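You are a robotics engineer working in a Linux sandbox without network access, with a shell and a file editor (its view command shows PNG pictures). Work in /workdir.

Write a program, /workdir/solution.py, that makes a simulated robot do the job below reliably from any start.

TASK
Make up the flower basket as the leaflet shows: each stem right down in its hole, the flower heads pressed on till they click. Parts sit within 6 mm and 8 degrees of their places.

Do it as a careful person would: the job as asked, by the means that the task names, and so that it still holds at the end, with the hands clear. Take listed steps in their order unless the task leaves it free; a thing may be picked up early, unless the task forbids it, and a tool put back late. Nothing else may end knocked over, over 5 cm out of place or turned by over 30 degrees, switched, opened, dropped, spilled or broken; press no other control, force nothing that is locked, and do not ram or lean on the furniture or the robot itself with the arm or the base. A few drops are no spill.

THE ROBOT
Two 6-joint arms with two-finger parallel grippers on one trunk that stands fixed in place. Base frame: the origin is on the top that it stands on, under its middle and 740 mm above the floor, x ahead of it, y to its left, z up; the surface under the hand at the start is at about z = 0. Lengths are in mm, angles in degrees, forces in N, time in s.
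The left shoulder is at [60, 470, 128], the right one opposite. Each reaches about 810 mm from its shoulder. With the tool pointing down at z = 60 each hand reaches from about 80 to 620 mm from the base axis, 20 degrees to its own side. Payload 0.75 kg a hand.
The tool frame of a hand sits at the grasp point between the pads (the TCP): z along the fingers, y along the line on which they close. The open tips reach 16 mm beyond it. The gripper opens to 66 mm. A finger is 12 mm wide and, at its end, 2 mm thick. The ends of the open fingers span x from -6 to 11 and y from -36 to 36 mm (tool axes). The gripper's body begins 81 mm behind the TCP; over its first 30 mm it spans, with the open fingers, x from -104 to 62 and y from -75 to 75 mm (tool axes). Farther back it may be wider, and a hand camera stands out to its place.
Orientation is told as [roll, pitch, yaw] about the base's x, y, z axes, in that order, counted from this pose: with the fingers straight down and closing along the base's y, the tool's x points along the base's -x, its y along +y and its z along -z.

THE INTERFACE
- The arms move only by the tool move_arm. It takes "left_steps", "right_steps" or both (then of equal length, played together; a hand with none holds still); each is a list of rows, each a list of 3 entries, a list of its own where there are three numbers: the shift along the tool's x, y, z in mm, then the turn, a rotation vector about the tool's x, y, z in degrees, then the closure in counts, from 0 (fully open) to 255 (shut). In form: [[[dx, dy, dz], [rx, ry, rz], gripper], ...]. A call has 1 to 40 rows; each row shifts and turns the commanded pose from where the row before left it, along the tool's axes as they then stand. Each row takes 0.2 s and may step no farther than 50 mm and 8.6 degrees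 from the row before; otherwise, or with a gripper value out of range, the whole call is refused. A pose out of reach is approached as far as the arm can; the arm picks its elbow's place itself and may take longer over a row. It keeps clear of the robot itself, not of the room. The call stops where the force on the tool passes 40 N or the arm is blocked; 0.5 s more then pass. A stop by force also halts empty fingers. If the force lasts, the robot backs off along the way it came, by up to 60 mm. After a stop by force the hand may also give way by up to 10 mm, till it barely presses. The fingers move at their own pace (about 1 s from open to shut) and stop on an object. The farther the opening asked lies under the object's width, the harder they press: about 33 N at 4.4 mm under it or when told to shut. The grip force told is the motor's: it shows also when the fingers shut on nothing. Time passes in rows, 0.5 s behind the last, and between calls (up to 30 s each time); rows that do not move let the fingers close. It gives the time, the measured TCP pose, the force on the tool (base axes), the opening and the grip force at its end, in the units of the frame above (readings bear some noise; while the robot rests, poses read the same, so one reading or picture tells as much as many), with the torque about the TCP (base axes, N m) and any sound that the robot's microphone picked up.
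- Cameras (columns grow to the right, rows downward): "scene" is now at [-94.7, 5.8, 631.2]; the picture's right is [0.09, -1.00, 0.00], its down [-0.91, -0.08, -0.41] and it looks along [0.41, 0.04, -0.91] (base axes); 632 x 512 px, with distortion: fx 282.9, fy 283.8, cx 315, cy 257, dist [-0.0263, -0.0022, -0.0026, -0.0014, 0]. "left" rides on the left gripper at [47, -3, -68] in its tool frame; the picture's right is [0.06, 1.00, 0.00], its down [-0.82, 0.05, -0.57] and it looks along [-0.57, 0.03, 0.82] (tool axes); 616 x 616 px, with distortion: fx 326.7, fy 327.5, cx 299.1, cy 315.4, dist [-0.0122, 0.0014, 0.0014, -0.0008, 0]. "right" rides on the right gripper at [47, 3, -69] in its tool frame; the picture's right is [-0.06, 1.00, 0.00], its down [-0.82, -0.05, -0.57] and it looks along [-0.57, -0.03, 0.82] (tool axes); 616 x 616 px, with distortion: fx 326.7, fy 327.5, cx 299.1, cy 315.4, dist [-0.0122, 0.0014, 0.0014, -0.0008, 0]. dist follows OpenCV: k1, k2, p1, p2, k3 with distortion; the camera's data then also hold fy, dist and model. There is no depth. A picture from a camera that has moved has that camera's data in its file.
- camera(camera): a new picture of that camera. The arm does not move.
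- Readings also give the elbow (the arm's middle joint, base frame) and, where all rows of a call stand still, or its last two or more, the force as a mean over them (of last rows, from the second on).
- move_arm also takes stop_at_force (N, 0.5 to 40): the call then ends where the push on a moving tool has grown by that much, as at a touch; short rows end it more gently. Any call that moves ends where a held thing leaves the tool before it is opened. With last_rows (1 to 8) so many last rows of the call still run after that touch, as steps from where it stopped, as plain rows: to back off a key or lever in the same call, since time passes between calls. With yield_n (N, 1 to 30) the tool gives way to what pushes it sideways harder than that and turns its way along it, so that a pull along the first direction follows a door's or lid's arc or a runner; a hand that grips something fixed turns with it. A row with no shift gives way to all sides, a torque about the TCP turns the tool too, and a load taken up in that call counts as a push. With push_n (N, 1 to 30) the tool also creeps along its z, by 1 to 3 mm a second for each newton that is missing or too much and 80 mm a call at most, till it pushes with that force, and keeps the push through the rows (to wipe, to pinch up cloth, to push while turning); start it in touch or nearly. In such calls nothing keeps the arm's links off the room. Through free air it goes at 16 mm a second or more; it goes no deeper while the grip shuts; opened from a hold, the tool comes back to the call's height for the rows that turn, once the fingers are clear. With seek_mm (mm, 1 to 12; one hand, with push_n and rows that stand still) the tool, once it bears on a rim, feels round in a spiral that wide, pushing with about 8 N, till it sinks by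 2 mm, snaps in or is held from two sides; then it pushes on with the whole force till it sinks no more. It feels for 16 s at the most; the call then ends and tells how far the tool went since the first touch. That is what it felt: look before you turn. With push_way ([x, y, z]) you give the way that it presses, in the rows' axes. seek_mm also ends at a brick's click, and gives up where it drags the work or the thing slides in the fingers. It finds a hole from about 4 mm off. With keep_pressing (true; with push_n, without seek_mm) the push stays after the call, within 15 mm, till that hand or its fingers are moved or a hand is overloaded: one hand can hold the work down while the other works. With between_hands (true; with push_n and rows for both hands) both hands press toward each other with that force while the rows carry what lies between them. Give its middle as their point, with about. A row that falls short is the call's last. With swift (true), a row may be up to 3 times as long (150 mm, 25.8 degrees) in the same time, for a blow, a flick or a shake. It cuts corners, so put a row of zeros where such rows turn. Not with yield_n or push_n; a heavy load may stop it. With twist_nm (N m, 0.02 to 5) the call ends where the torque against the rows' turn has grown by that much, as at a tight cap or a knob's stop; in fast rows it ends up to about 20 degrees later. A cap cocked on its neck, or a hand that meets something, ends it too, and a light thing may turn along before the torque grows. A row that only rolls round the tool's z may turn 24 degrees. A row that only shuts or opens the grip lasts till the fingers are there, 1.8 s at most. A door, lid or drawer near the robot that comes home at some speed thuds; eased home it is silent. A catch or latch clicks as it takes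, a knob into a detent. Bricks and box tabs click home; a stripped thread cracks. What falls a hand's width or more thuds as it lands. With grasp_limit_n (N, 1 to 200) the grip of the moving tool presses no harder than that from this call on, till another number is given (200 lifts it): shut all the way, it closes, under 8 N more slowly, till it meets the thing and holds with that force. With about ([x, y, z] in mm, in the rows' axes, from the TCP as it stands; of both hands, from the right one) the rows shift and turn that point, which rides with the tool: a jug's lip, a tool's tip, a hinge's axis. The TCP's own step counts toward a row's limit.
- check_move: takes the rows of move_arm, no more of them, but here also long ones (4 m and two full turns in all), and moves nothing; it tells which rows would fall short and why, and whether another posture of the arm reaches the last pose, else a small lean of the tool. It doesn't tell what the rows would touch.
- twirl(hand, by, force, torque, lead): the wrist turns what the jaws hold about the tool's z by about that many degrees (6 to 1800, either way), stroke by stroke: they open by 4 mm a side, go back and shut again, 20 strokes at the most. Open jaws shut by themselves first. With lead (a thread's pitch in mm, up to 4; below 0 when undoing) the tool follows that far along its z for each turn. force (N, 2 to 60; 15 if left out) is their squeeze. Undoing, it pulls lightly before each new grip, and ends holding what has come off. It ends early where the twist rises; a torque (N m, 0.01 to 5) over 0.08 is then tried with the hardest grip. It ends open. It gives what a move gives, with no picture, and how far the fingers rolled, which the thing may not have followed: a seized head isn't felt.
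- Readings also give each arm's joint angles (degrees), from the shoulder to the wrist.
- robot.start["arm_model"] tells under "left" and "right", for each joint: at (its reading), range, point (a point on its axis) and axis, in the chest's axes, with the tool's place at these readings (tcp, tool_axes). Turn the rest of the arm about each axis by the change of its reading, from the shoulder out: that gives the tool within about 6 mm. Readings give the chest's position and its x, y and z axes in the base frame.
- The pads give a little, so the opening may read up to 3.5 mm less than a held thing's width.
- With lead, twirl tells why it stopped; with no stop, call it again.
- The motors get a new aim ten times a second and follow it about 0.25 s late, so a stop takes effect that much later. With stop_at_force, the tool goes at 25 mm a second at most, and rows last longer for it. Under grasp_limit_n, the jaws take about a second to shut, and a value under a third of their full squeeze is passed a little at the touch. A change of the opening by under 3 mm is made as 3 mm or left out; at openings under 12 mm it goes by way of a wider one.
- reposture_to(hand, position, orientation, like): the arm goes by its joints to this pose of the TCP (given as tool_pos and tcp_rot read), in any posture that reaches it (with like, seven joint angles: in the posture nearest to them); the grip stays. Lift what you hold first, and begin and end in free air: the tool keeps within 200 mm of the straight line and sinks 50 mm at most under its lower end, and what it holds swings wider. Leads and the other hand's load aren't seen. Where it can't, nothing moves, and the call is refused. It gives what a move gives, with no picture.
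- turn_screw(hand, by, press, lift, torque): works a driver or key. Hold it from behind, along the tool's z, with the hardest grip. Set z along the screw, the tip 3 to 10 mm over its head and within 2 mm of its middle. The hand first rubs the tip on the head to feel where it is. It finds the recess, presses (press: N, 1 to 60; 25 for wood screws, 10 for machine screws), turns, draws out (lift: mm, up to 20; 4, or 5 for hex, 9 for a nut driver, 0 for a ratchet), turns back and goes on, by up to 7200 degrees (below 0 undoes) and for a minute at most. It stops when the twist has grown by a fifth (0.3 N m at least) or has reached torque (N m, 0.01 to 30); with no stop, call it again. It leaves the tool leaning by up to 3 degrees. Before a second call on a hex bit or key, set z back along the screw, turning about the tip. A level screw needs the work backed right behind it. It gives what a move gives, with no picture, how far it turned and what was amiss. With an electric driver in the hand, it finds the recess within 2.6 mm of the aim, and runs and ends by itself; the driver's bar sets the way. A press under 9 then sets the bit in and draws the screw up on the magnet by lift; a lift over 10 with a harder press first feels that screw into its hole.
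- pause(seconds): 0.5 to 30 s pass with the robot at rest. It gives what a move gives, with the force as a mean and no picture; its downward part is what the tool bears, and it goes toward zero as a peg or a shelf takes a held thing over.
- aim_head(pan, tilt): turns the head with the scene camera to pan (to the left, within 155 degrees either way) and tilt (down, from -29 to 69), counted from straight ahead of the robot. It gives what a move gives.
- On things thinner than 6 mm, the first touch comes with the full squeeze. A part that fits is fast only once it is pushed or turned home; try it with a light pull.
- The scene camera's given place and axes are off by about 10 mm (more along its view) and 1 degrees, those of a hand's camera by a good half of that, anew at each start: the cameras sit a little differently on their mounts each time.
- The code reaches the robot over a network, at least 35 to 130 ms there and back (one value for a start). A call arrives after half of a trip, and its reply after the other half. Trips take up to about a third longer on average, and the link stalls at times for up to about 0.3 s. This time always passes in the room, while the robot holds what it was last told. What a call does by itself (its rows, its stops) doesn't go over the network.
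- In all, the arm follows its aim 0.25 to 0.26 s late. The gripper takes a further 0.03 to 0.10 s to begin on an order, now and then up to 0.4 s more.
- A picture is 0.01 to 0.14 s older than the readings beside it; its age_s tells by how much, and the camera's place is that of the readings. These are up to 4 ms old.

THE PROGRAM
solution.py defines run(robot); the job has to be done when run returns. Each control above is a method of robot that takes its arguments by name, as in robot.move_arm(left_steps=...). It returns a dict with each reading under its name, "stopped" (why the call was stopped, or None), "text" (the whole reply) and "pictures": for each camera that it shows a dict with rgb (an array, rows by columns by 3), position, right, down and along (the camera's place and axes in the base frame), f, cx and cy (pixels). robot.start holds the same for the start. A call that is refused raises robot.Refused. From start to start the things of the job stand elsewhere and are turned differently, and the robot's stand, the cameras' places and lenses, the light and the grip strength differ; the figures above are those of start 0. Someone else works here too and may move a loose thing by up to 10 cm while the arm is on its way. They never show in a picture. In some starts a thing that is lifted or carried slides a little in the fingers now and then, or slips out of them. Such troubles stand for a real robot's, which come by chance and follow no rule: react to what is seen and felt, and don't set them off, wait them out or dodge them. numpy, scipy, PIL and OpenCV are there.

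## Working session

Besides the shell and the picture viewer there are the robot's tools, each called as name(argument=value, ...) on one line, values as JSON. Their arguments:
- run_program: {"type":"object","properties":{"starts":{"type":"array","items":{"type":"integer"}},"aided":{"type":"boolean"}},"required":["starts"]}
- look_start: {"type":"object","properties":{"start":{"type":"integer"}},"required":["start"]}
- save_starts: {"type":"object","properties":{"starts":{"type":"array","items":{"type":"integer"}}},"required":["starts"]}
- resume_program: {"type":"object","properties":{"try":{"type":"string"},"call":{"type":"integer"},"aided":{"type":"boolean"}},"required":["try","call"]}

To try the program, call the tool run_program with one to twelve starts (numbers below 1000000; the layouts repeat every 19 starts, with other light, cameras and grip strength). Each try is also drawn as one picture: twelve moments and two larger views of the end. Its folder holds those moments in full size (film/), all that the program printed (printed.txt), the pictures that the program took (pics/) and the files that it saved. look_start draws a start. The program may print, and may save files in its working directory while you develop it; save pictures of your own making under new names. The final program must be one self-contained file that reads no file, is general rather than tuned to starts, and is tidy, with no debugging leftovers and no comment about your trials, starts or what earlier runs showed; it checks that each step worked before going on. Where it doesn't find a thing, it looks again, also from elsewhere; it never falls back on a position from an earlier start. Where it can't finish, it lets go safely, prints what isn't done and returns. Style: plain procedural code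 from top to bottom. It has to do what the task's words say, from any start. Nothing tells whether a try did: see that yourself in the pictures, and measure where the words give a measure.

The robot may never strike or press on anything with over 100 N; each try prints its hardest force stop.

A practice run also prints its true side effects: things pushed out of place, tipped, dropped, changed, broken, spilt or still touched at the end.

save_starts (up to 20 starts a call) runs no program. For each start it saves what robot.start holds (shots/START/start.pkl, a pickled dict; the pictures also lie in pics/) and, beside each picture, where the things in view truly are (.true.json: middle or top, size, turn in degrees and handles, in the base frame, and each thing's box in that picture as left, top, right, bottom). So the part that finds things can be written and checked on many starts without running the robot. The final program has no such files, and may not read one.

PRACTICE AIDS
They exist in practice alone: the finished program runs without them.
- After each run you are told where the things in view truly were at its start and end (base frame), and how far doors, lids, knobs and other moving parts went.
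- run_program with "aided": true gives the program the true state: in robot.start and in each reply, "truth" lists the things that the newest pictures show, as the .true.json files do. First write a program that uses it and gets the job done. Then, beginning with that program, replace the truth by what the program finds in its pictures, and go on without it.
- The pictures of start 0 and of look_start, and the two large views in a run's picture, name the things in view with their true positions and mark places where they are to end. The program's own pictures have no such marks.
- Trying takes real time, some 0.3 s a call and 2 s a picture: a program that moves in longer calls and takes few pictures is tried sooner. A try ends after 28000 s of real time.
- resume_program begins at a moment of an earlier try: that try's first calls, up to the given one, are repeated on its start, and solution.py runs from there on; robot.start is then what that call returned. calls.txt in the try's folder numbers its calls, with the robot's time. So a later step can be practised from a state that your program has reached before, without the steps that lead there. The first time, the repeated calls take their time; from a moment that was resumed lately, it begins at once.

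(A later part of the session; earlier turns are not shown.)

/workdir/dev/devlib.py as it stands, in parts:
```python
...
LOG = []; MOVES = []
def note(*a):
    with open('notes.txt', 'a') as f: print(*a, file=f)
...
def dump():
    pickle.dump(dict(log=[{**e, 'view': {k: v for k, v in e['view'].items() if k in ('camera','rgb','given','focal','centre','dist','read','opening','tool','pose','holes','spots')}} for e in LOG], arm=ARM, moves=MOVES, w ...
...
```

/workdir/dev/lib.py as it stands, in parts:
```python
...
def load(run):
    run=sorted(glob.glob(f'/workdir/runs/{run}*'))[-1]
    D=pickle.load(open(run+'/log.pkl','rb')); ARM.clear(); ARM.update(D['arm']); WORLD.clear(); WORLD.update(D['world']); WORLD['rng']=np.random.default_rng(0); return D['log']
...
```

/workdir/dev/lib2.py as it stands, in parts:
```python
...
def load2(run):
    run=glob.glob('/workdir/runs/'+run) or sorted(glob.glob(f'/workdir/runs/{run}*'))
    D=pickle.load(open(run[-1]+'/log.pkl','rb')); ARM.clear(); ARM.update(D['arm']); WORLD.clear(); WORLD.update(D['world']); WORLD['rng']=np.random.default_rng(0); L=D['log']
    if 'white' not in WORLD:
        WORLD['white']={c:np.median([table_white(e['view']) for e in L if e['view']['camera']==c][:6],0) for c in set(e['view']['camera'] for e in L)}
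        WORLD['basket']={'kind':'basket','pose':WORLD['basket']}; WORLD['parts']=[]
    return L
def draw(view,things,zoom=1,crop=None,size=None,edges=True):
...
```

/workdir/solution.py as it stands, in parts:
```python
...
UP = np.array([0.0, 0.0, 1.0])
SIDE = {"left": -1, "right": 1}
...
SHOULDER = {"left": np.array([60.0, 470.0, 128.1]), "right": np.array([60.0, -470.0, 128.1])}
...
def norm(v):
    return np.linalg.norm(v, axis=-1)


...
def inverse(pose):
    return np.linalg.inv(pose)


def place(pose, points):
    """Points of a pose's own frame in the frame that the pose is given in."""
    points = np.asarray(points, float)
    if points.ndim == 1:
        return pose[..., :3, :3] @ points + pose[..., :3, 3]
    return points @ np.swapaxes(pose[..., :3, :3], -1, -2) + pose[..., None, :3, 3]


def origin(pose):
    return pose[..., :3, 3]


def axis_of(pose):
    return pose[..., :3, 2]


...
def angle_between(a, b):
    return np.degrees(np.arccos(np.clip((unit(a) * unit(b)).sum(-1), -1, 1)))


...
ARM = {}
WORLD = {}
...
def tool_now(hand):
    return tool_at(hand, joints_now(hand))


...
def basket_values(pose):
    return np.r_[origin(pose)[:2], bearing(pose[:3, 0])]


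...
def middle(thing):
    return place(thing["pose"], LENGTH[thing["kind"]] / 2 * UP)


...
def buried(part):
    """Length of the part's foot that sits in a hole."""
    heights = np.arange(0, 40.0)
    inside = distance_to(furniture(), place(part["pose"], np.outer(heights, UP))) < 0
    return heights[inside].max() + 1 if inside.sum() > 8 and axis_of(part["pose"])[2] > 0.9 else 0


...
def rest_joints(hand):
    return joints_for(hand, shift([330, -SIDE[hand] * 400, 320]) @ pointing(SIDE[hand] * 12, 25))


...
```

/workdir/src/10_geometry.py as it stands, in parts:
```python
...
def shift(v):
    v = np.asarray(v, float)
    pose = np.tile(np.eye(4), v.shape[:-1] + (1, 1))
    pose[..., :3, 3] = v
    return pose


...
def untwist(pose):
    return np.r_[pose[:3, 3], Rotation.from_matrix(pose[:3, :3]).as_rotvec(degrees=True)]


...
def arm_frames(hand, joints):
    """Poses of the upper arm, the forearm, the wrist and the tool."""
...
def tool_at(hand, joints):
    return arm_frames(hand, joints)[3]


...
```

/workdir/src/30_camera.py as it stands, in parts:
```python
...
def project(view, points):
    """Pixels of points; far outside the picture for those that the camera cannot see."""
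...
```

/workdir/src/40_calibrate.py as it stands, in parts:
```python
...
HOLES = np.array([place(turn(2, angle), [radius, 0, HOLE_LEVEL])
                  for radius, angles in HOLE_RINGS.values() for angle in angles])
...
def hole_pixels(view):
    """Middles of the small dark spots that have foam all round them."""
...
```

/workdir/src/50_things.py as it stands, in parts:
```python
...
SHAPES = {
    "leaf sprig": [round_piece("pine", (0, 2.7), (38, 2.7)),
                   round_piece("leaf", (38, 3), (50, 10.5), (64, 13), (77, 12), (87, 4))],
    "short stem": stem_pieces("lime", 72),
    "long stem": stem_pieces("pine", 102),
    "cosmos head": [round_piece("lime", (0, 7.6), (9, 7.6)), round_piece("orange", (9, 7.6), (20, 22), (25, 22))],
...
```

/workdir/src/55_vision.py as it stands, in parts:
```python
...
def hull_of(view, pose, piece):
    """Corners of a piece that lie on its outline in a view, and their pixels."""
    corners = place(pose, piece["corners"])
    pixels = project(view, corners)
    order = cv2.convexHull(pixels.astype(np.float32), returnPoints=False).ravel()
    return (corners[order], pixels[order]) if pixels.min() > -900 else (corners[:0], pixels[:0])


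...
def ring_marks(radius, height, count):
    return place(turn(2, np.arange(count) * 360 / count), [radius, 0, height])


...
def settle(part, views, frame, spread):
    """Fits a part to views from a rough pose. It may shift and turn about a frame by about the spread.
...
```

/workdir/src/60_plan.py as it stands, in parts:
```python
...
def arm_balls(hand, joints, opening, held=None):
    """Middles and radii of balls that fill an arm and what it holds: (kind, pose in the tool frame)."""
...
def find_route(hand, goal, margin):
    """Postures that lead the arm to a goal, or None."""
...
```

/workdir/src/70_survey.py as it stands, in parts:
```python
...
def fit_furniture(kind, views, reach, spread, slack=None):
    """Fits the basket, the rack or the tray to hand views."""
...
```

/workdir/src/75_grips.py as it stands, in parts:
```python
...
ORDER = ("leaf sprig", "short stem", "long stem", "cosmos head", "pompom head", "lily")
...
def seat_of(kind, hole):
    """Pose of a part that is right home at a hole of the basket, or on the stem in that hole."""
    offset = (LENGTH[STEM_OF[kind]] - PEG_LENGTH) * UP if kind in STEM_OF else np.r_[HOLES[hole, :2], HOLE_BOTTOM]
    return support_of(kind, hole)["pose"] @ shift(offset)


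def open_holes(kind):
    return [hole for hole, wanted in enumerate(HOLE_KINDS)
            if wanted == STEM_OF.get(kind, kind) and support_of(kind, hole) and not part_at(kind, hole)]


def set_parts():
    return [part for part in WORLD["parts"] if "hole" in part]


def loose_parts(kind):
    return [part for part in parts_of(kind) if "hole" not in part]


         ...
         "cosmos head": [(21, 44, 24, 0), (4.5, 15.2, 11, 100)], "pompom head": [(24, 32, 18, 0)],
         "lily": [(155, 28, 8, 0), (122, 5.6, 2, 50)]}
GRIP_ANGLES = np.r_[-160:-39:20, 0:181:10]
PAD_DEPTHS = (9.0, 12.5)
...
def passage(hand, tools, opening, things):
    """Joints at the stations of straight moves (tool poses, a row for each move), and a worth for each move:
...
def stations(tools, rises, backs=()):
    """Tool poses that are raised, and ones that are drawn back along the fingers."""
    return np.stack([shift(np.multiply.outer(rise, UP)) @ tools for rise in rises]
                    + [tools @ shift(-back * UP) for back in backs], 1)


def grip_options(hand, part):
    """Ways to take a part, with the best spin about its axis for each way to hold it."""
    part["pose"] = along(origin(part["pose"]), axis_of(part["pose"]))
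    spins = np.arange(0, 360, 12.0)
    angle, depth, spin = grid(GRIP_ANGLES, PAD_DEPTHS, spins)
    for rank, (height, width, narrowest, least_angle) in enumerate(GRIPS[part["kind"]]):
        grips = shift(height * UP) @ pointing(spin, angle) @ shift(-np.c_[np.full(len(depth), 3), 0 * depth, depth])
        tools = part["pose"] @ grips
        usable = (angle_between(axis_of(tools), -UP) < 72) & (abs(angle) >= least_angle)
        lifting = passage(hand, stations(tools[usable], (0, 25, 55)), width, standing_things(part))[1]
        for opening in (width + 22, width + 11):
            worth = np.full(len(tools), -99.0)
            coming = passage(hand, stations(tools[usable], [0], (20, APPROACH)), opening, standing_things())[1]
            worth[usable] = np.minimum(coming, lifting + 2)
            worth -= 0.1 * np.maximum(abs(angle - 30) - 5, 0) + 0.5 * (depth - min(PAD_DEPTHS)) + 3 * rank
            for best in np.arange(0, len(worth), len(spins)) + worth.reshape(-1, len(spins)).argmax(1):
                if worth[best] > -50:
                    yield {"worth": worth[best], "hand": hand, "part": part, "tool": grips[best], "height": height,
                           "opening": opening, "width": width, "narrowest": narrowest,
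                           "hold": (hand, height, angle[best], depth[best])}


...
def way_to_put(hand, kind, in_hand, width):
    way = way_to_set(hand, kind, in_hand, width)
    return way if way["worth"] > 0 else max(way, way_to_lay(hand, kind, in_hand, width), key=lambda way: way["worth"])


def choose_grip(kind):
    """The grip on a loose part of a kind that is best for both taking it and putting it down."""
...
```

```bash
cd /workdir && ls runs/020_start8/pics | head -8; head -12 runs/020_start8/calls.txt; df -h /workdir | tail -1; cat > dev/e17.py <<'EOF'


import traceback, copy
def _state():
    return copy.deepcopy((ARM, {k: v for k, v in WORLD.items() if k not in ('rng', 'scene')}))
_R = []
def _tag(): return f'[{_R[0].n} t{_R[0].t:.0f}]'
class Spy2:
    def __init__(s, robot): s.r = robot; s.start = robot.start; s.Refused = robot.Refused; s.n = 0; s.last = None; s.t = 0; s.truth = []
    def __getattr__(s, name):
        f = getattr(s.r, name)
        def call(**kw):
            r = f(**kw); s.n += 1; s.last = r; s.t = r.get('time_s', s.t)
            if name == 'camera': s.truth = r.get('truth', [])
            for l in r['text'].split('\n'):
                if 'leant' in l or 'heard' in l or l.startswith('stopped'): note('!!', s.n, l[:200])
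            return r
        return call
_look = look
def look(robot, camera):
    v = _look(robot, camera)
    LOG.append(dict(n=robot.n, view={k: copy.deepcopy(x) for k, x in v.items() if k != 'rgb'}, state=_state(), truth=robot.truth, stack=[f.name for f in traceback.extract_stack()[-9:-1]]))
    return v
def _true(part):
    c = [t for t in _R[0].truth if t['name'] == part['kind']]
    if not c: return ''
    t = min(c, key=lambda t: norm(np.array(t['centre']) - middle(part))); return f"true-est {np.array(t['centre'])-middle(part)} tilt {t['tilt']} z {t['foot_top_z']}"
def _d(part): return f"{part['kind']} {middle(part)} tilt {angle_between(axis_of(part['pose']), UP):.1f}"
def _wrap(name, after=None, before=None):
    f = globals()[name]
    def g(*a, **k):
        t = time.process_time()
        if before: note(_tag(), '>', name, before(*a, **k))
        r = f(*a, **k)
        if after:
            s = after(r, *a, **k)
            if s is not None: note(_tag(), name, s, f'cpu {time.process_time()-t:.1f}' if time.process_time() - t > 1.5 else '')
        return r
    globals()[name] = g
_wrap('prepare', lambda r, robot: '; '.join(_d(p) for p in WORLD['parts'] if not buried(p) and 'head' not in p['kind']) + f" n={len(WORLD['parts'])} walls {WORLD['walls']} basket {basket_values(WORLD['basket']['pose'])}")
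_wrap('choose_grip', lambda g, kind: f"== {_d(g['part'])} hold {[g['hold'][0]] + [float(x) for x in g['hold'][1:]]} worth {g['worth']:.1f} open {g['opening']} lean {angle_between(axis_of(g['part']['pose'] @ g['tool']), -UP):.0f}")
_wrap('settle', lambda r, part, views, *a: f"{r:.2f} {_d(part)} {_true(part)}" if 'survey' not in [f.name for f in traceback.extract_stack()] else None)
_wrap('pick_up', lambda r, robot, g: f"width {ARM[g['hand']]['width']}")
_wrap('hover', lambda w, robot, h: f"hole {w['hole']} worth {w['worth']:.1f} q {w['down']}")
_wrap('measure', lambda v, robot, h, way, *a: f"foot in seat {origin(inverse(seat_of(ARM[h]['holds']['kind'], way['hole'])) @ ARM[h]['holds']['pose'])} tilt {angle_between(axis_of(ARM[h]['holds']['pose']), UP):.1f} in hand {origin(ARM[h]['in hand'])} basket {origin(WORLD['basket']['pose'])} width {ARM[h]['width']}")
_wrap('come_to', lambda r, robot, h, p, t, *a: f"miss {t - place(tool_now(h), p)}" if a[0] < 1.2 else None)
_wrap('lower', lambda r, robot, h, hole, height: f"to {height}: {origin(inverse(seat_of(ARM[h]['holds']['kind'], hole)) @ tool_now(h) @ ARM[h]['in hand'])} F {ARM[h]['force']}")
_wrap('relax', lambda r, robot, h, load=0: f"load {load} snaps {WORLD['snaps']}")
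_wrap('search', lambda p, kind, views: p and f"{_d(p)} worth {p['worth']:.2f} {_true(p)}")
for _n in ('take_stock', 'lay_down', 'press_home'): _wrap(_n, None, lambda *a: '')
_wrap('survey', None, lambda robot, k: k)
_wrap('seek', None, lambda robot, k, *a, **kw: k)
_print = print
def print(*a, **k):
    if 'file' not in k: note(_tag(), '####', *a)
    _print(*a, **k)
_run = run
def run(robot):
    robot = Spy2(robot); _R.append(robot); t0 = time.process_time(); w0 = time.time()
    try: _run(robot)
    except Exception: print(traceback.format_exc()[-900:])
    finally:
        pickle.dump(dict(log=LOG, end=_state()), open('log.pkl', 'wb'))
        print(f"set {len(set_parts())} snaps {WORLD['snaps']} cpu {time.process_time()-t0:.0f} wall {time.time()-w0:.0f}")
EOF
cat > dev/build.sh <<'EOF'
#!/bin/bash
cd /workdir; if [ "$1" = final ]; then cat src/*.py > solution.py; else cat src/*.py dev/devlib.py dev/${1:-e17}.py > solution.py; fi; python -c "import solution"
EOF
chmod +x dev/build.sh; dev/build.sh
cat > dev/p1.py <<'EOF'
exec(open('/workdir/dev/lib2.py').read())
L=load2(sys.argv[1])
WORLD['scene']=[e['view'] for e in L if e['view']['camera']=='scene'][-1]
for h in SIDE: ARM[h]['aim']=rest_joints(h)
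for kind in ORDER:
    while open_holes(kind) and loose_parts(kind):
        t=time.time(); g=choose_grip(kind); w=way_to_put(g['hand'],kind,inverse(g['tool']),g['width'])
        print(kind,middle(g['part']),g['hold'],f"{g['worth']:.1f}",g['opening'],'->',w['hole'],f"{w['worth']:.1f}",w['down'],f'{time.time()-t:.1f}s')
        hole=w['hole'] if w['hole'] is not None else open_holes(kind)[0]
        g['part'].update(hole=hole,pose=seat_of(kind,hole))
EOF
python dev/p1.py 020_start8; python dev/p1.py 020_start3 | head -4
```

```text
000_left.json
000_left.png
000_right.json
000_right.png
000_scene.json
000_scene.png
004_scene.json
004_scene.png
1 1.2 s aim_head
2 2.7 s reposture_to
3 4.7 s reposture_to
4 4.7 s camera
5 6.5 s reposture_to
6 6.6 s camera
7 8.2 s reposture_to
8 8.2 s camera
9 9.5 s reposture_to
10 9.5 s camera
11 10.6 s reposture_to
12 10.7 s camera
/dev/vda        252G  3.1G   79G   4% /
leaf sprig [ 334.09 -305.     48.16] ('right', 65, np.int64(20), np.float64(9.0)) 8.5 48 -> 9 9.0 [58.66 41.79 53.55 -1.26 64.69  3.66] 0.4s
leaf sprig [ 274.89 -304.42   48.36] ('right', 65, np.int64(30), np.float64(9.0)) 8.0 48 -> 7 8.9 [66.06 19.57 94.34 -2.31 36.14  4.23] 0.3s
leaf sprig [ 392.44 -250.8    46.33] ('right', 65, np.int64(50), np.float64(9.0)) 5.7 48 -> 8 7.3 [ 71.83  30.62  85.59 -54.48  69.52 107.58] 0.1s
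short stem [ 276.86 -139.45   42.55] ('left', 65, np.int64(30), np.float64(9.0)) 9.0 33.6 -> 5 9.0 [54.87 28.78 79.3  -0.15 41.92  0.29] 0.5s
short stem [ 276.51 -194.68   42.04] ('right', 65, np.int64(20), np.float64(9.0)) 8.5 33.6 -> 6 9.0 [63.22 35.87 64.15  0.84 60.   -2.41] 0.3s
short stem [ 276.12 -249.23   41.76] ('right', 65, np.int64(30), np.float64(9.0)) 7.9 33.6 -> 4 9.0 [ 60.16  13.3  103.89   1.09  32.81  -1.93] 0.1s
long stem [ 334.04 -250.08   57.51] ('right', 95, np.int64(20), np.float64(9.0)) 8.4 33.6 -> 3 9.0 [58.34 34.2  61.28  1.13 64.55 -3.3 ] 0.4s
long stem [ 334.58 -193.69   57.53] ('right', 95, np.int64(30), np.float64(9.0)) 8.8 33.6 -> 1 8.1 [ 69.1   21.68  84.9  -22.25  50.5   46.54] 0.3s
long stem [ 334.22 -140.07   56.09] ('right', 95, np.int64(30), np.float64(9.0)) 8.1 33.6 -> 2 8.6 [ 53.34  17.38  91.56  11.74  42.63 -22.64] 0.1s
cosmos head [280.68 247.06  14.55] ('left', 21, np.int64(20), np.float64(9.0)) 8.5 66 -> 5 8.4 [ 59.94  39.47  52.38 -15.54  75.33  51.54] 0.4s
cosmos head [270.74 317.64  15.18] ('left', 21, np.int64(20), np.float64(12.5)) 6.6 66 -> 4 8.9 [65.4  29.41 69.17 -3.38 61.68  9.82] 0.3s
cosmos head [290.81 177.82  15.43] ('left', 21, np.int64(20), np.float64(9.0)) 7.0 66 -> 6 8.9 [57.11 15.1  92.37  1.53 52.57 -4.27] 0.2s
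pompom head [364.03 189.49  23.54] ('left', 24, np.int64(30), np.float64(9.0)) 9.0 54 -> 2 9.0 [59.41 25.   73.55  0.8  51.46 -1.58] 0.4s
pompom head [354.18 258.48  23.32] ('left', 24, np.int64(20), np.float64(9.0)) 8.4 54 -> 3 9.0 [55.48 22.27 75.01 -0.31 62.72  0.91] 0.3s
pompom head [344.15 327.67  23.6 ] ('left', 24, np.int64(20), np.float64(9.0)) 8.3 54 -> 1 9.0 [61.96 19.69 79.   -0.51 61.31  1.47] 0.1s
lily [ 391.22 -195.36   89.04] ('right', 155, np.int64(40), np.float64(9.0)) 2.2 50 -> 0 8.8 [58.01 13.27 89.76  5.66 37.23 -8.6 ] 0.2s
leaf sprig [ 260.07 -298.4    49.  ] ('right', 65, np.int64(20), np.float64(9.0)) 7.6 48 -> 8 8.9 [68.08 42.55 52.18 -1.62 65.34  4.73] 0.3s
leaf sprig [ 303.38 -313.6    50.29] ('right', 65, np.int64(80), np.float64(9.0)) -2.5 37 -> 9 7.6 [ 83.53  30.25 110.11  75.74 -65.71 -38.89] 0.3s
leaf sprig [ 434.68 -299.16   10.32] ('right', 65, np.int64(100), np.float64(9.0)) -5.5 37 -> None -5.6 [  -2.26   15.65  111.93    7.58   65.95 -156.18] 0.3s
short stem [ 264.97 -188.51   42.84] ('right', 65, np.int64(20), np.float64(9.0)) 8.3 33.6 -> 5 9.0 [67.4  28.84 76.24  0.99 54.94 -2.79] 0.5s
```

```bash
cd /workdir && python - <<'EOF'
p='/workdir/src/75_grips.py'; s=open(p).read()
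s=s.replace('[(155, 28, 8, 0), (122','[(155, 38, 8, 0), (122')
s=s.replace('''+ 0.5 * (depth - min(PAD_DEPTHS)) + 3 * rank
''','''+ 0.5 * (depth - min(PAD_DEPTHS)) + 3 * rank
            worth -= 0.01 * max(norm(middle(part) - SHOULDER[hand]) - 450, 0)
''')
open(p,'w').write(s)
EOF
dev/build.sh
```

```text
(no output)
```

run_program(starts=[8], aided=true)

```text
start 8: the program ran to its end; ended at 95 s after 86 calls; force stops 0; side effects: none; picture: runs/021_start8/film.png
truly, at the start (base frame, mm): foam-filled basket middle [334.0, 6.0, 31.0], turned -161.0 degrees; short stem middle [273.0, -136.0, 44.0], turned -91.0 degrees; long stem middle [331.0, -136.0, 59.0], turned -91.0 degrees; leaf sprig middle [271.0, -301.0, 48.0], turned -91.0 degrees; short stem middle [272.0, -191.0, 44.0], turned -91.0 degrees; long stem middle [330.0, -191.0, 59.0], turned -91.0 degrees; leaf sprig middle [329.0, -301.0, 48.0], turned -91.0 degrees; short stem middle [271.0, -246.0, 44.0], turned -91.0 degrees; long stem middle [329.0, -246.0, 59.0], turned -91.0 degrees; leaf sprig middle [387.0, -247.0, 48.0], turned -91.0 degrees; lily middle [387.0, -192.0, 89.0], turned -91.0 degrees; cosmos head middle [264.0, 319.0, 17.0], turned -82.0 degrees; pompom head middle [337.0, 329.0, 24.0], turned -82.0 degrees; cosmos head middle [274.0, 249.0, 17.0], turned -82.0 degrees; pompom head middle [347.0, 260.0, 24.0], turned -82.0 degrees; cosmos head middle [284.0, 180.0, 17.0], turned -82.0 degrees
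truly, at the end (base frame, mm): foam-filled basket middle [334.0, 6.0, 31.0], turned -161.0 degrees; short stem middle [273.0, -136.0, 44.0], turned -91.0 degrees; long stem middle [331.0, -136.0, 59.0], turned -91.0 degrees; leaf sprig middle [376.0, 52.0, 66.0], turned -103.0 degrees; short stem middle [272.0, -191.0, 44.0], turned -91.0 degrees; long stem middle [330.0, -191.0, 59.0], turned -91.0 degrees; leaf sprig middle [329.0, -301.0, 48.0], turned -91.0 degrees; short stem middle [271.0, -246.0, 44.0], turned -91.0 degrees; long stem middle [329.0, -246.0, 59.0], turned -91.0 degrees; leaf sprig middle [387.0, -247.0, 48.0], turned -91.0 degrees; lily middle [387.0, -192.0, 89.0], turned -91.0 degrees; cosmos head middle [264.0, 319.0, 17.0], turned -82.0 degrees; pompom head middle [337.0, 329.0, 24.0], turned -82.0 degrees; cosmos head middle [274.0, 249.0, 17.0], turned -82.0 degrees; pompom head middle [347.0, 260.0, 24.0], turned -82.0 degrees; cosmos head middle [284.0, 180.0, 17.0], turned -82.0 degrees
Trouble: the arm stopped on its way: stopped (right hand): the arm was blocked; the commanded pose is now the measured one
Trouble: the leaf sprig did not stay in its place
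Traceback (most recent call last):
  File "solution.py", line 2017, in run
    try: _run(robot)
         ~~~~^^^^^^^
  File "solution.py", line 1920, in run
    take_stock(robot)
    ~~~~~~~~~~^^^^^^^
  File "solution.py", line 1991, in g
    r = f(*a, **k)
  File "solution.py", line 1875, in take_stock
    seek(robot, kind, places=[WORLD["lost at"]] if "lost at" in WORLD else [])
    ~~~~^^^^^^^^^^^^^^^^^^^^^^^^^^^^^^^^^^^^^^^^^^^^^^^^^^^^^^^^^^^^^^^^^^^^^^
  File "solution.py", line 1991, in g
    r = f(*a, **k)
  File "solution.py", line 1398, in seek
    leads = [middle(hunch)] * bool(hunch) + list(places) + strays[:3] + hiding_places() + strays[3:]
             ~~~~~~^^^^^^^
  File "solution.py", line 592, in middle
    return place(thing["pose"], LENGTH[thing["kind"]] / 2 * UP)
                 ~~~~~^^^^^^^^
TypeError: tuple indices must be integers or slices, not str

set 0 snaps 0 cpu 8 wall 203
```

```bash
cd /workdir; cat runs/021_start8/notes.txt | cut -c1-260; wc -l solution.py src/*.py
```

```text
[34 t28] > survey tray
[38 t34] > survey rack
[48 t50] prepare  n=16 walls (np.float64(736.0), np.float64(-584.0)) basket [340.63   3.36 169.29] cpu 6.2
[48 t50] choose_grip == leaf sprig [ 333.34 -305.09   47.35] tilt 0.6 hold ['right', 65.0, 20.0, 9.0] worth 8.5 open 48 lean 19 
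!! 50 the right upper arm leant on something, up to 17 N
!! 50 stopped (right hand): the arm was blocked; the commanded pose is now the measured one
[50 t53] #### Trouble: the arm stopped on its way: stopped (right hand): the arm was blocked; the commanded pose is now the measured one
[50 t53] > take_stock 
!! 51 the right upper arm leant on something, up to 6 N
[53 t56] choose_grip == leaf sprig [ 274.97 -304.4    48.23] tilt 1.0 hold ['right', 65.0, 30.0, 9.0] worth 7.9 open 48 lean 29 
[56 t59] settle 0.90 leaf sprig [ 274.77 -302.04   45.92] tilt 0.4 true-est [-3.77  1.04  2.08] tilt 0 z [4.0, 92.0] 
[60 t66] pick_up width 20.7 
[66 t72] settle 0.91 leaf sprig [376.44  50.95 135.53] tilt 4.3 true-est [-7.44  1.05 -2.53] tilt 3 z [88.0, 178.0] 
[66 t72] measure foot in seat [ 4.34  3.06 70.02] tilt 4.5 in hand [34.02 -0.91 62.51] basket [342.66   3.48  -0.02] width 20.7 
[66 t72] hover hole 9 worth 9.0 q [58.14 34.39 69.73  0.79 46.28 -1.55] 
[70 t75] settle 0.87 leaf sprig [383.21  49.85 110.09] tilt 0.5 true-est [-7.21  1.15 -2.09] tilt 2 z [63.0, 152.0] 
[70 t75] measure foot in seat [-0.41  0.69 44.61] tilt 0.4 in hand [33.95 -1.26 62.99] basket [342.68   3.66  -0.23] width 20.7 
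[75 t81] come_to miss [-0.24  0.16 -0.34] 
[76 t82] lower to 24.5: [ 0.03 -0.65 28.36] F [0.3 0.6 3.4] 
[77 t85] lower to -2: [-0.71 -3.47  2.73] F [-1.  -1.2  9.1] 
[79 t88] relax load 3.0 snaps 0 
[83 t91] settle 0.82 leaf sprig [384.12  47.6   68.09] tilt 2.8 true-est [-8.12  4.4  -2.09] tilt 2 z [21.0, 111.0] 
[83 t91] #### Trouble: the leaf sprig did not stay in its place
[83 t91] > take_stock 
[86 t95] > seek leaf sprig
[86 t95] #### Traceback (most recent call last):
  File "solution.py", line 2017, in run
    try: _run(robot)
         ~~~~^^^^^^^
  File "solution.py", line 1920, in run
    take_stock(robot)
    ~~~~~~~~~~^^^^^^^
  File "solution.py", line 1991, in g
    r = f(*a, **k)
  File "solution.py", line 1875, in take_stock
    seek(robot, kind, places=[WORLD["lost at"]] if "lost at" in WORLD else [])
    ~~~~^^^^^^^^^^^^^^^^^^^^^^^^^^^^^^^^^^^^^^^^^^^^^^^^^^^^^^^^^^^^^^^^^^^^^^
  File "solution.py", line 1991, in g
    r = f(*a, **k)
  File "solution.py", line 1398, in seek
    leads = [middle(hunch)] * bool(hunch) + list(places) + strays[:3] + hiding_places() + strays[3:]
             ~~~~~~^^^^^^^
  File "solution.py", line 592, in middle
    return place(thing["pose"], LENGTH[thing["kind"]] / 2 * UP)
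                 ~~~~~^^^^^^^^
TypeError: tuple indices must be integers or slices, not str

[86 t95] #### set 0 snaps 0 cpu 8 wall 203
  2021 solution.py
   150 src/10_geometry.py
   176 src/20_arm.py
    86 src/30_camera.py
   117 src/40_calibrate.py
   103 src/50_things.py
   399 src/55_vision.py
   184 src/60_plan.py
   211 src/70_survey.py
   167 src/75_grips.py
   332 src/80_job.py
  3946 total
```

```bash
cd /workdir && cat > dev/lib3.py <<'EOF'
exec(open('/workdir/dev/lib2.py').read())
import copy
def load3(run):
    global RUN
    RUN=sorted(glob.glob(f'/workdir/runs/{run}') or glob.glob(f'/workdir/runs/{run}*'))[-1]
    D=pickle.load(open(RUN+'/log.pkl','rb')); return {e['n']:e for e in D['log']}
def state(e):
    A,W=copy.deepcopy(e['state']); ARM.clear(); ARM.update(A); WORLD.clear(); WORLD.update(W); WORLD['rng']=np.random.default_rng(0)
def vw(e):
    v=copy.deepcopy(e['view']); v['rgb']=np.array(Image.open(f"{RUN}/pics/{e['n']:03d}_{v['camera']}.png").convert('RGB')); return v
def save(ims,path,cols=4):
    h=max(i.shape[0] for i in ims); w=max(i.shape[1] for i in ims); rows=(len(ims)+cols-1)//cols
    out=np.zeros((rows*h,min(cols,len(ims))*w,3),np.uint8)
    for k,i in enumerate(ims): out[k//cols*h:k//cols*h+i.shape[0],k%cols*w:k%cols*w+i.shape[1]]=i
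    Image.fromarray(out).save(path)
EOF
cat > /tmp/a.py <<'EOF'
exec(open('/workdir/dev/lib3.py').read())
L=load3('021_start8')
for n,e in L.items():
    if n>44: print(n,e['view']['camera'],e['stack'][-4:],e['state'][0]['right']['read'])
state(L[48]); WORLD['scene']=vw(L[48])
L2=L[53]; state(L2)
g=None
for p in WORLD['parts']: p.pop('failed',None)
g=choose_grip('leaf sprig'); j=passage('right', stations((g['part']["pose"] @ g["tool"])[None], (0, 55), [APPROACH]), 0, [])[0][0]
print(j, rest_joints('right'))
for q in j: 
    P,r=arm_balls('right',q,40); print((P[:,1]-r).min(), origin(arm_frames('right',q)[1]))
ims=[]
state(L[83]); 
for n in (69,70,82,83):
    if n in L: v=vw(L[n]); ims.append(v['rgb'])
save(ims,'/workdir/pics/a.png',2)
EOF
python /tmp/a.py; ls runs/021_start8/pics | tail -12; ls runs/021_start8 runs/021_start8/film
```

```text
45 right ['prepare', 'g', 'survey', 'inspect'] [ 58.44   7.21  79.38  -6.3   97.34 120.16]
48 scene ['run', 'g', 'prepare', 'overview'] [ 16.08 -30.45 103.73  -0.72  81.36   6.06]
53 scene ['run', 'g', 'take_stock', 'overview'] [ 15.92 -30.41 103.52  -0.74  81.52   6.1 ]
56 right ['run', 'take_step', 'g', 'pick_up'] [ 15.4  -30.67 142.6   30.62  54.47 -68.87]
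63 right ['run', 'take_step', 'g', 'hover'] [58.84 31.53 60.88  1.54 58.75  0.99]
64 scene ['run', 'take_step', 'g', 'hover'] [58.84 31.53 60.88  1.54 58.75  0.99]
66 left ['hover', 'g', 'measure', 'watch'] [58.84 31.59 60.91  1.49 58.56  1.09]
68 right ['run', 'run', 'take_step', 'set_in_place'] [56.75 31.27 67.11  6.95 50.92 -2.36]
70 left ['set_in_place', 'g', 'measure', 'watch'] [56.75 31.24 67.12  6.95 50.94 -2.37]
82 right ['run', 'run', 'take_step', 'set_in_place'] [56.8  30.8  66.32  6.6  50.94 -1.96]
83 left ['run', 'run', 'take_step', 'set_in_place'] [56.8  30.8  66.32  6.6  50.94 -1.96]
86 scene ['run', 'g', 'take_stock', 'overview'] [ 16.02 -30.38 103.56  -0.6   81.44   5.98]
076_left.json
076_left.png
078_right.json
078_right.png
080_left.json
080_left.png
095_right.json
095_right.png
096_left.json
096_left.png
100_scene.json
100_scene.png
runs/021_start8:
calls.txt
film
film.png
log.pkl
notes.txt
pics
printed.txt
solution.py

runs/021_start8/film:
00_0s.png
01_11s.png
02_22s.png
03_28s.png
04_39s.png
05_50s.png
06_55s.png
07_63s.png
08_70s.png
09_82s.png
10_93s.png
11_95s.pngTraceback (most recent call last):
  File "/tmp/a.py", line 5, in <module>
    state(L[48]); WORLD['scene']=vw(L[48])
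                                 ~~^^^^^^^
  File "<string>", line 10, in vw
    fp = builtins.open(filename, "rb")
FileNotFoundError: [Errno 2] No such file or directory: '/workdir/runs/021_start8/pics/048_scene.png'
```

```bash
cd /workdir && ls runs/021_start8/pics/*.png | xargs -n1 basename | tr '\n' ' '; echo; tail -42 runs/021_start8/calls.txt | tr '\n' ';'; python - <<'EOF'
import pickle
print([ (e['n'],e['view']['camera']) for e in pickle.load(open('/workdir/runs/021_start8/log.pkl','rb'))['log']])
EOF
```

```text
000_left.png 000_right.png 000_scene.png 004_scene.png 006_left.png 008_left.png 010_left.png 013_left.png 015_left.png 017_left.png 019_left.png 024_right.png 026_right.png 029_right.png 031_right.png 033_right.png 035_right.png 038_scene.png 040_left.png 043_left.png 046_right.png 049_right.png 051_right.png 055_scene.png 061_scene.png 064_right.png 073_right.png 074_scene.png 076_left.png 078_right.png 080_left.png 095_right.png 096_left.png 100_scene.png 
45 43.7 s camera;46 47.2 s reposture_to;47 49.7 s reposture_to;48 49.7 s camera;49 51.7 s move_arm;50 53.2 s reposture_to;51 55.3 s move_arm;52 56.4 s reposture_to;53 56.4 s camera;54 57.6 s move_arm;55 59.4 s reposture_to;56 59.4 s camera;57 61.4 s move_arm;58 63.0 s move_arm;59 64.1 s move_arm;60 66.3 s move_arm;61 68.8 s reposture_to;62 70.2 s reposture_to;63 70.3 s camera;64 70.3 s camera;65 72.4 s reposture_to;66 72.5 s camera;67 74.0 s move_arm;68 74.1 s camera;69 75.0 s reposture_to;70 75.0 s camera;71 76.4 s move_arm;72 77.5 s move_arm;73 78.5 s move_arm;74 79.5 s move_arm;75 80.6 s move_arm;76 82.2 s move_arm;77 84.7 s move_arm;78 86.1 s move_arm;79 87.5 s move_arm;80 88.4 s move_arm;81 90.6 s move_arm;82 90.6 s camera;83 90.7 s camera;84 92.7 s reposture_to;85 94.7 s reposture_to;86 94.7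 s camera;[(4, 'scene'), (6, 'left'), (8, 'left'), (10, 'left'), (12, 'left'), (14, 'left'), (16, 'left'), (18, 'left'), (22, 'right'), (24, 'right'), (26, 'right'), (28, 'right'), (30, 'right'), (32, 'right'), (34, 'scene'), (36, 'left'), (38, 'left'), (41, 'right'), (43, 'right'), (45, 'right'), (48, 'scene'), (53, 'scene'), (56, 'right'), (63, 'right'), (64, 'scene'), (66, 'left'), (68, 'right'), (70, 'left'), (82, 'right'), (83, 'left'), (86, 'scene')]
```

```bash
cd /workdir && python - <<'EOF'
p='/workdir/dev/lib3.py'; s=open(p).read()
s=s.replace("return {e['n']:e for e in D['log']}","pics=[p for p in sorted(glob.glob(RUN+'/pics/*.png'),key=lambda p:int(os.path.basename(p).split('_')[0])) if not os.path.basename(p).startswith('000')]\n    for e,p in zip(D['log'],pics[-len(D['log']):]): e['path']=p\n    return {e['n']:e for e in D['log']}")
s=s.replace("""Image.open(f"{RUN}/pics/{e['n']:03d}_{v['camera']}.png")""","Image.open(e['path'])")
open(p,'w').write(s)
s=open('/tmp/a.py').read()
s=s.replace("for n in (69,70,82,83)","for n in (68,70,82,83)").replace("    if n>44: print","    if 0: print")
open('/tmp/a.py','w').write(s)
EOF
python /tmp/a.py
```

```text
[[ 31.56 -10.51 134.4   -1.2   36.7    2.64]
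 [ 31.56 -16.06 127.82  -0.96  48.82   2.31]
 [ 31.73 -19.42 131.41  -1.03  48.6    2.52]] [ 15.63 -29.12 103.29  -1.55  80.88   3.54]
-542.2604038181817 [  63.27 -467.99  433.93]
-556.8574684979902 [  38.05 -483.48  432.87]
-565.7707574590402 [  22.92 -492.93  430.83]
```

View /workdir/pics/a.png

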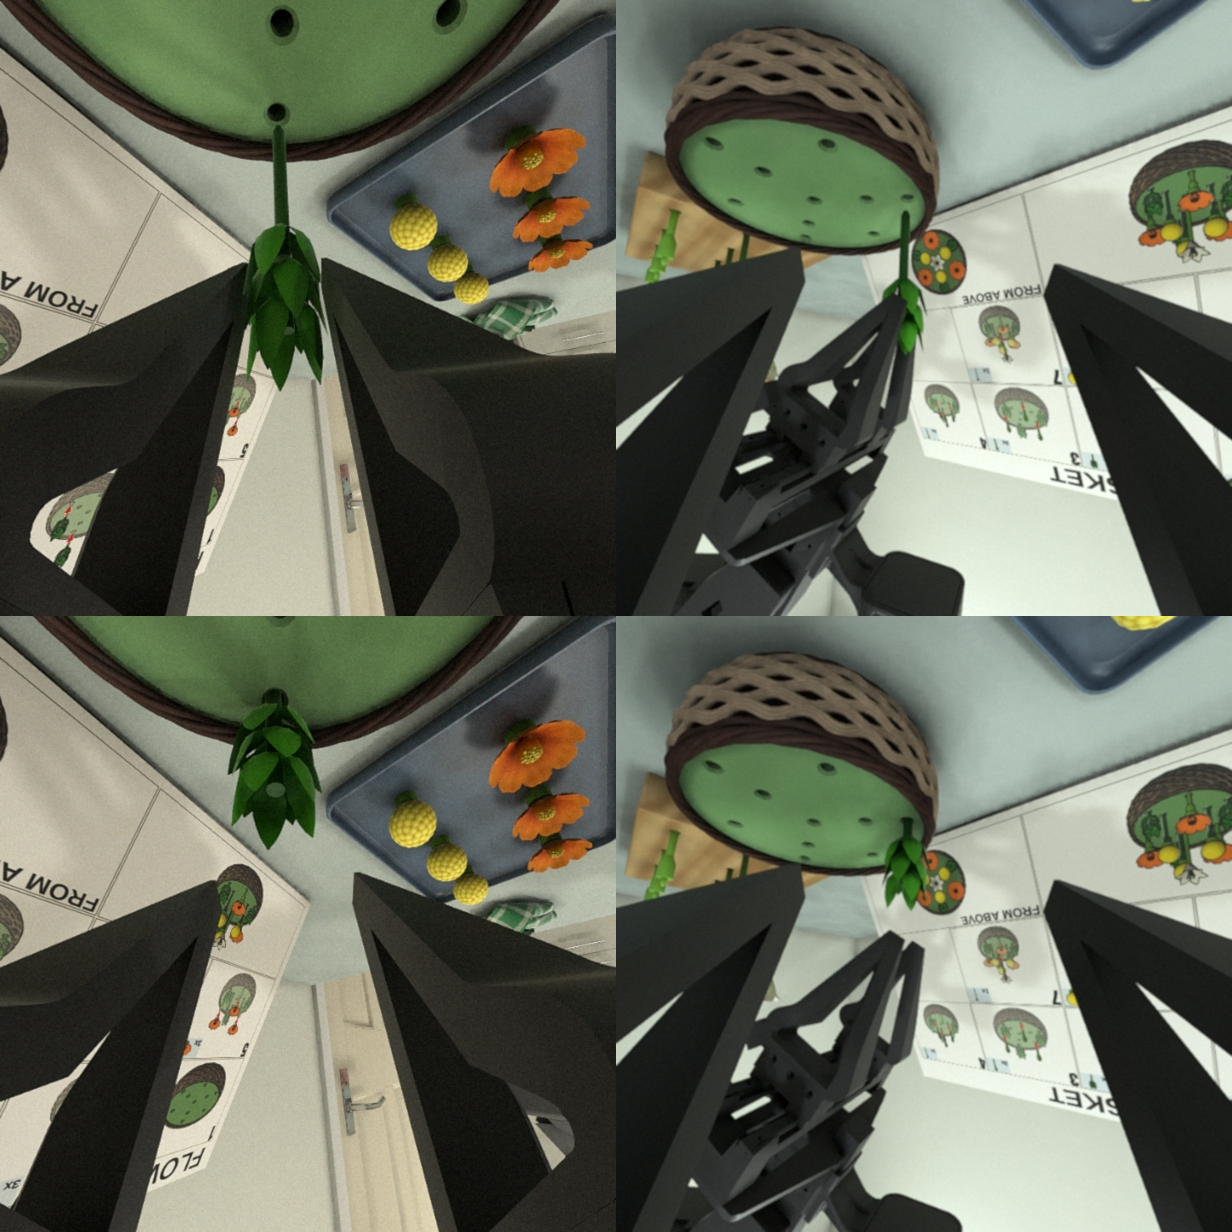

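```bash
cd /workdir && cat >> /tmp/a.py <<'EOF'
for n in (66,68,70,82,83): print(n, L[n]['state'][0]['left']['read'], origin(tool_at('left',L[n]['state'][0]['left']['read'])), L[n]['state'][0]['left']['aim'])
state(L[53]); 
for p in WORLD['parts']: p.pop('failed',None)
ARM['right']['width']=48
print(find_route('right',j[2],16))
save([np.array(Image.open(RUN+'/film/'+f).convert('RGB')) for f in ('05_50s.png','06_55s.png')],'/workdir/pics/a.png')
EOF
python /tmp/a.py | tail -7; grep -n "upper arm" -B22 -A3 runs/010_start8/replies.txt | grep -E "upper|right_joint|right_elbow|^[0-9]+-#" | head; grep -rn "upper arm" runs/*/notes.txt | head
```

```text
-565.7707574590402 [  22.92 -492.93  430.83]
66 [ 54.59 -10.76 124.82  -8.92  24.83  10.87] [307.1 144.9 162.1] [ 53.96 -10.22 124.24  -6.87  23.19   9.22]
68 [ 54.59 -10.78 125.04  -8.91  24.53  10.81] [306.8 145.  161.4] [ 53.96 -10.22 124.24  -6.87  23.19   9.22]
70 [ 53.87  -9.35 125.87  -7.92  22.25   9.48] [310.4 144.7 150.3] [ 53.36  -8.79 125.3   -6.5   20.67   8.55]
82 [ 53.83  -9.18 126.16  -7.91  22.1    9.61] [310.  145.6 147.4] [ 53.36  -8.79 125.3   -6.5   20.67   8.55]
83 [ 53.83  -9.18 126.16  -7.91  22.1    9.61] [310.  145.6 147.4] [ 53.36  -8.79 125.3   -6.5   20.67   8.55]
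[array([ 31.99, -27.64, 124.71,  -0.96,  63.51,   2.51]), array([ 31.73, -19.42, 131.41,  -1.03,  48.6 ,   2.52])]
runs/008_start8/notes.txt:10:  miss [10.66 48.65 55.01] stopped in row 5 (right hand): the arm was blocked (upper arm on something outside); the commanded pose is now the measured one
runs/021_start8/notes.txt:5:!! 50 the right upper arm leant on something, up to 17 N
runs/021_start8/notes.txt:9:!! 51 the right upper arm leant on something, up to 6 N
```

View /workdir/pics/a.png

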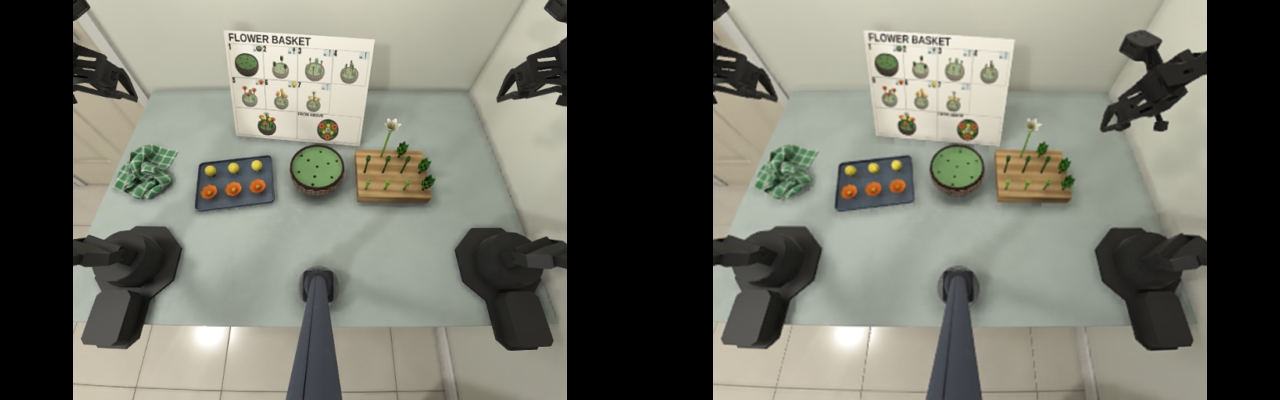

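```bash
cd /workdir && cat > /tmp/a.py <<'EOF'
exec(open('/workdir/dev/lib3.py').read())
L=load3('021_start8')
state(L[70]); views=[vw(L[68]),vw(L[70])]; hand='right'; arm=ARM[hand]; part=arm['holds']
slack=[np.zeros(6),CAMERA_SLACK]; p0=views[1]['pose'].copy()
fit_furniture("basket", views, 6, np.r_[4, 4, 2.5, 0, 0, 2], slack)
print(origin(WORLD['basket']['pose']),untwist(inverse(p0)@views[1]['pose']))
part['pose']=tool_now(hand)@arm['in hand']; pads = tool_now(hand) @ shift(place(arm["in hand"], arm["grip"]["height"] * UP))
print(origin(part['pose'])); print(settle(part,views,pads,np.r_[3, 1, 3, 2.5, 5, 2.5]),origin(part['pose']))
c=origin(part['pose'])+25*UP
ims=[draw(v,[part,WORLD['basket']],4,(c,70),620) for v in views]
def holes(v,c,size):
    im=cv2.resize(v['rgb'],None,fx=10,fy=10,interpolation=cv2.INTER_CUBIC); P=lambda p:tuple(((np.asarray(p)+.5)*10-.5).round().astype(int).tolist())
    for h in place(WORLD['basket']['pose'],HOLES):
        for z,r,col in ((1.5,5.2,(255,0,0)),(0,3.3,(255,255,0))): cv2.polylines(im,[np.array([P(p) for p in project(v,h+ring_marks(r,z,24))])],True,col,1)
    for p in hole_pixels(v): cv2.circle(im,P(p),2,(0,255,255),-1)
    cv2.polylines(im,[np.array([P(p) for p in hull_of(v,part['pose'],SHAPES[part['kind']][0])[1]])],True,(255,0,255),1)
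    return cv2.getRectSubPix(im,(size,size),P(project(v,c)))
ims+=[holes(v,origin(part['pose'])-6*UP,620) for v in views]
save(ims,'/workdir/pics/a.png',2)
EOF
python /tmp/a.py
```

```text
[342.6    3.54  -0.03] [ 1.04  0.81  0.49  0.08  0.09 -0.01]
[382.84  49.64  66.77]
0.8715596330275229 [383.32  49.48  66.55]
```

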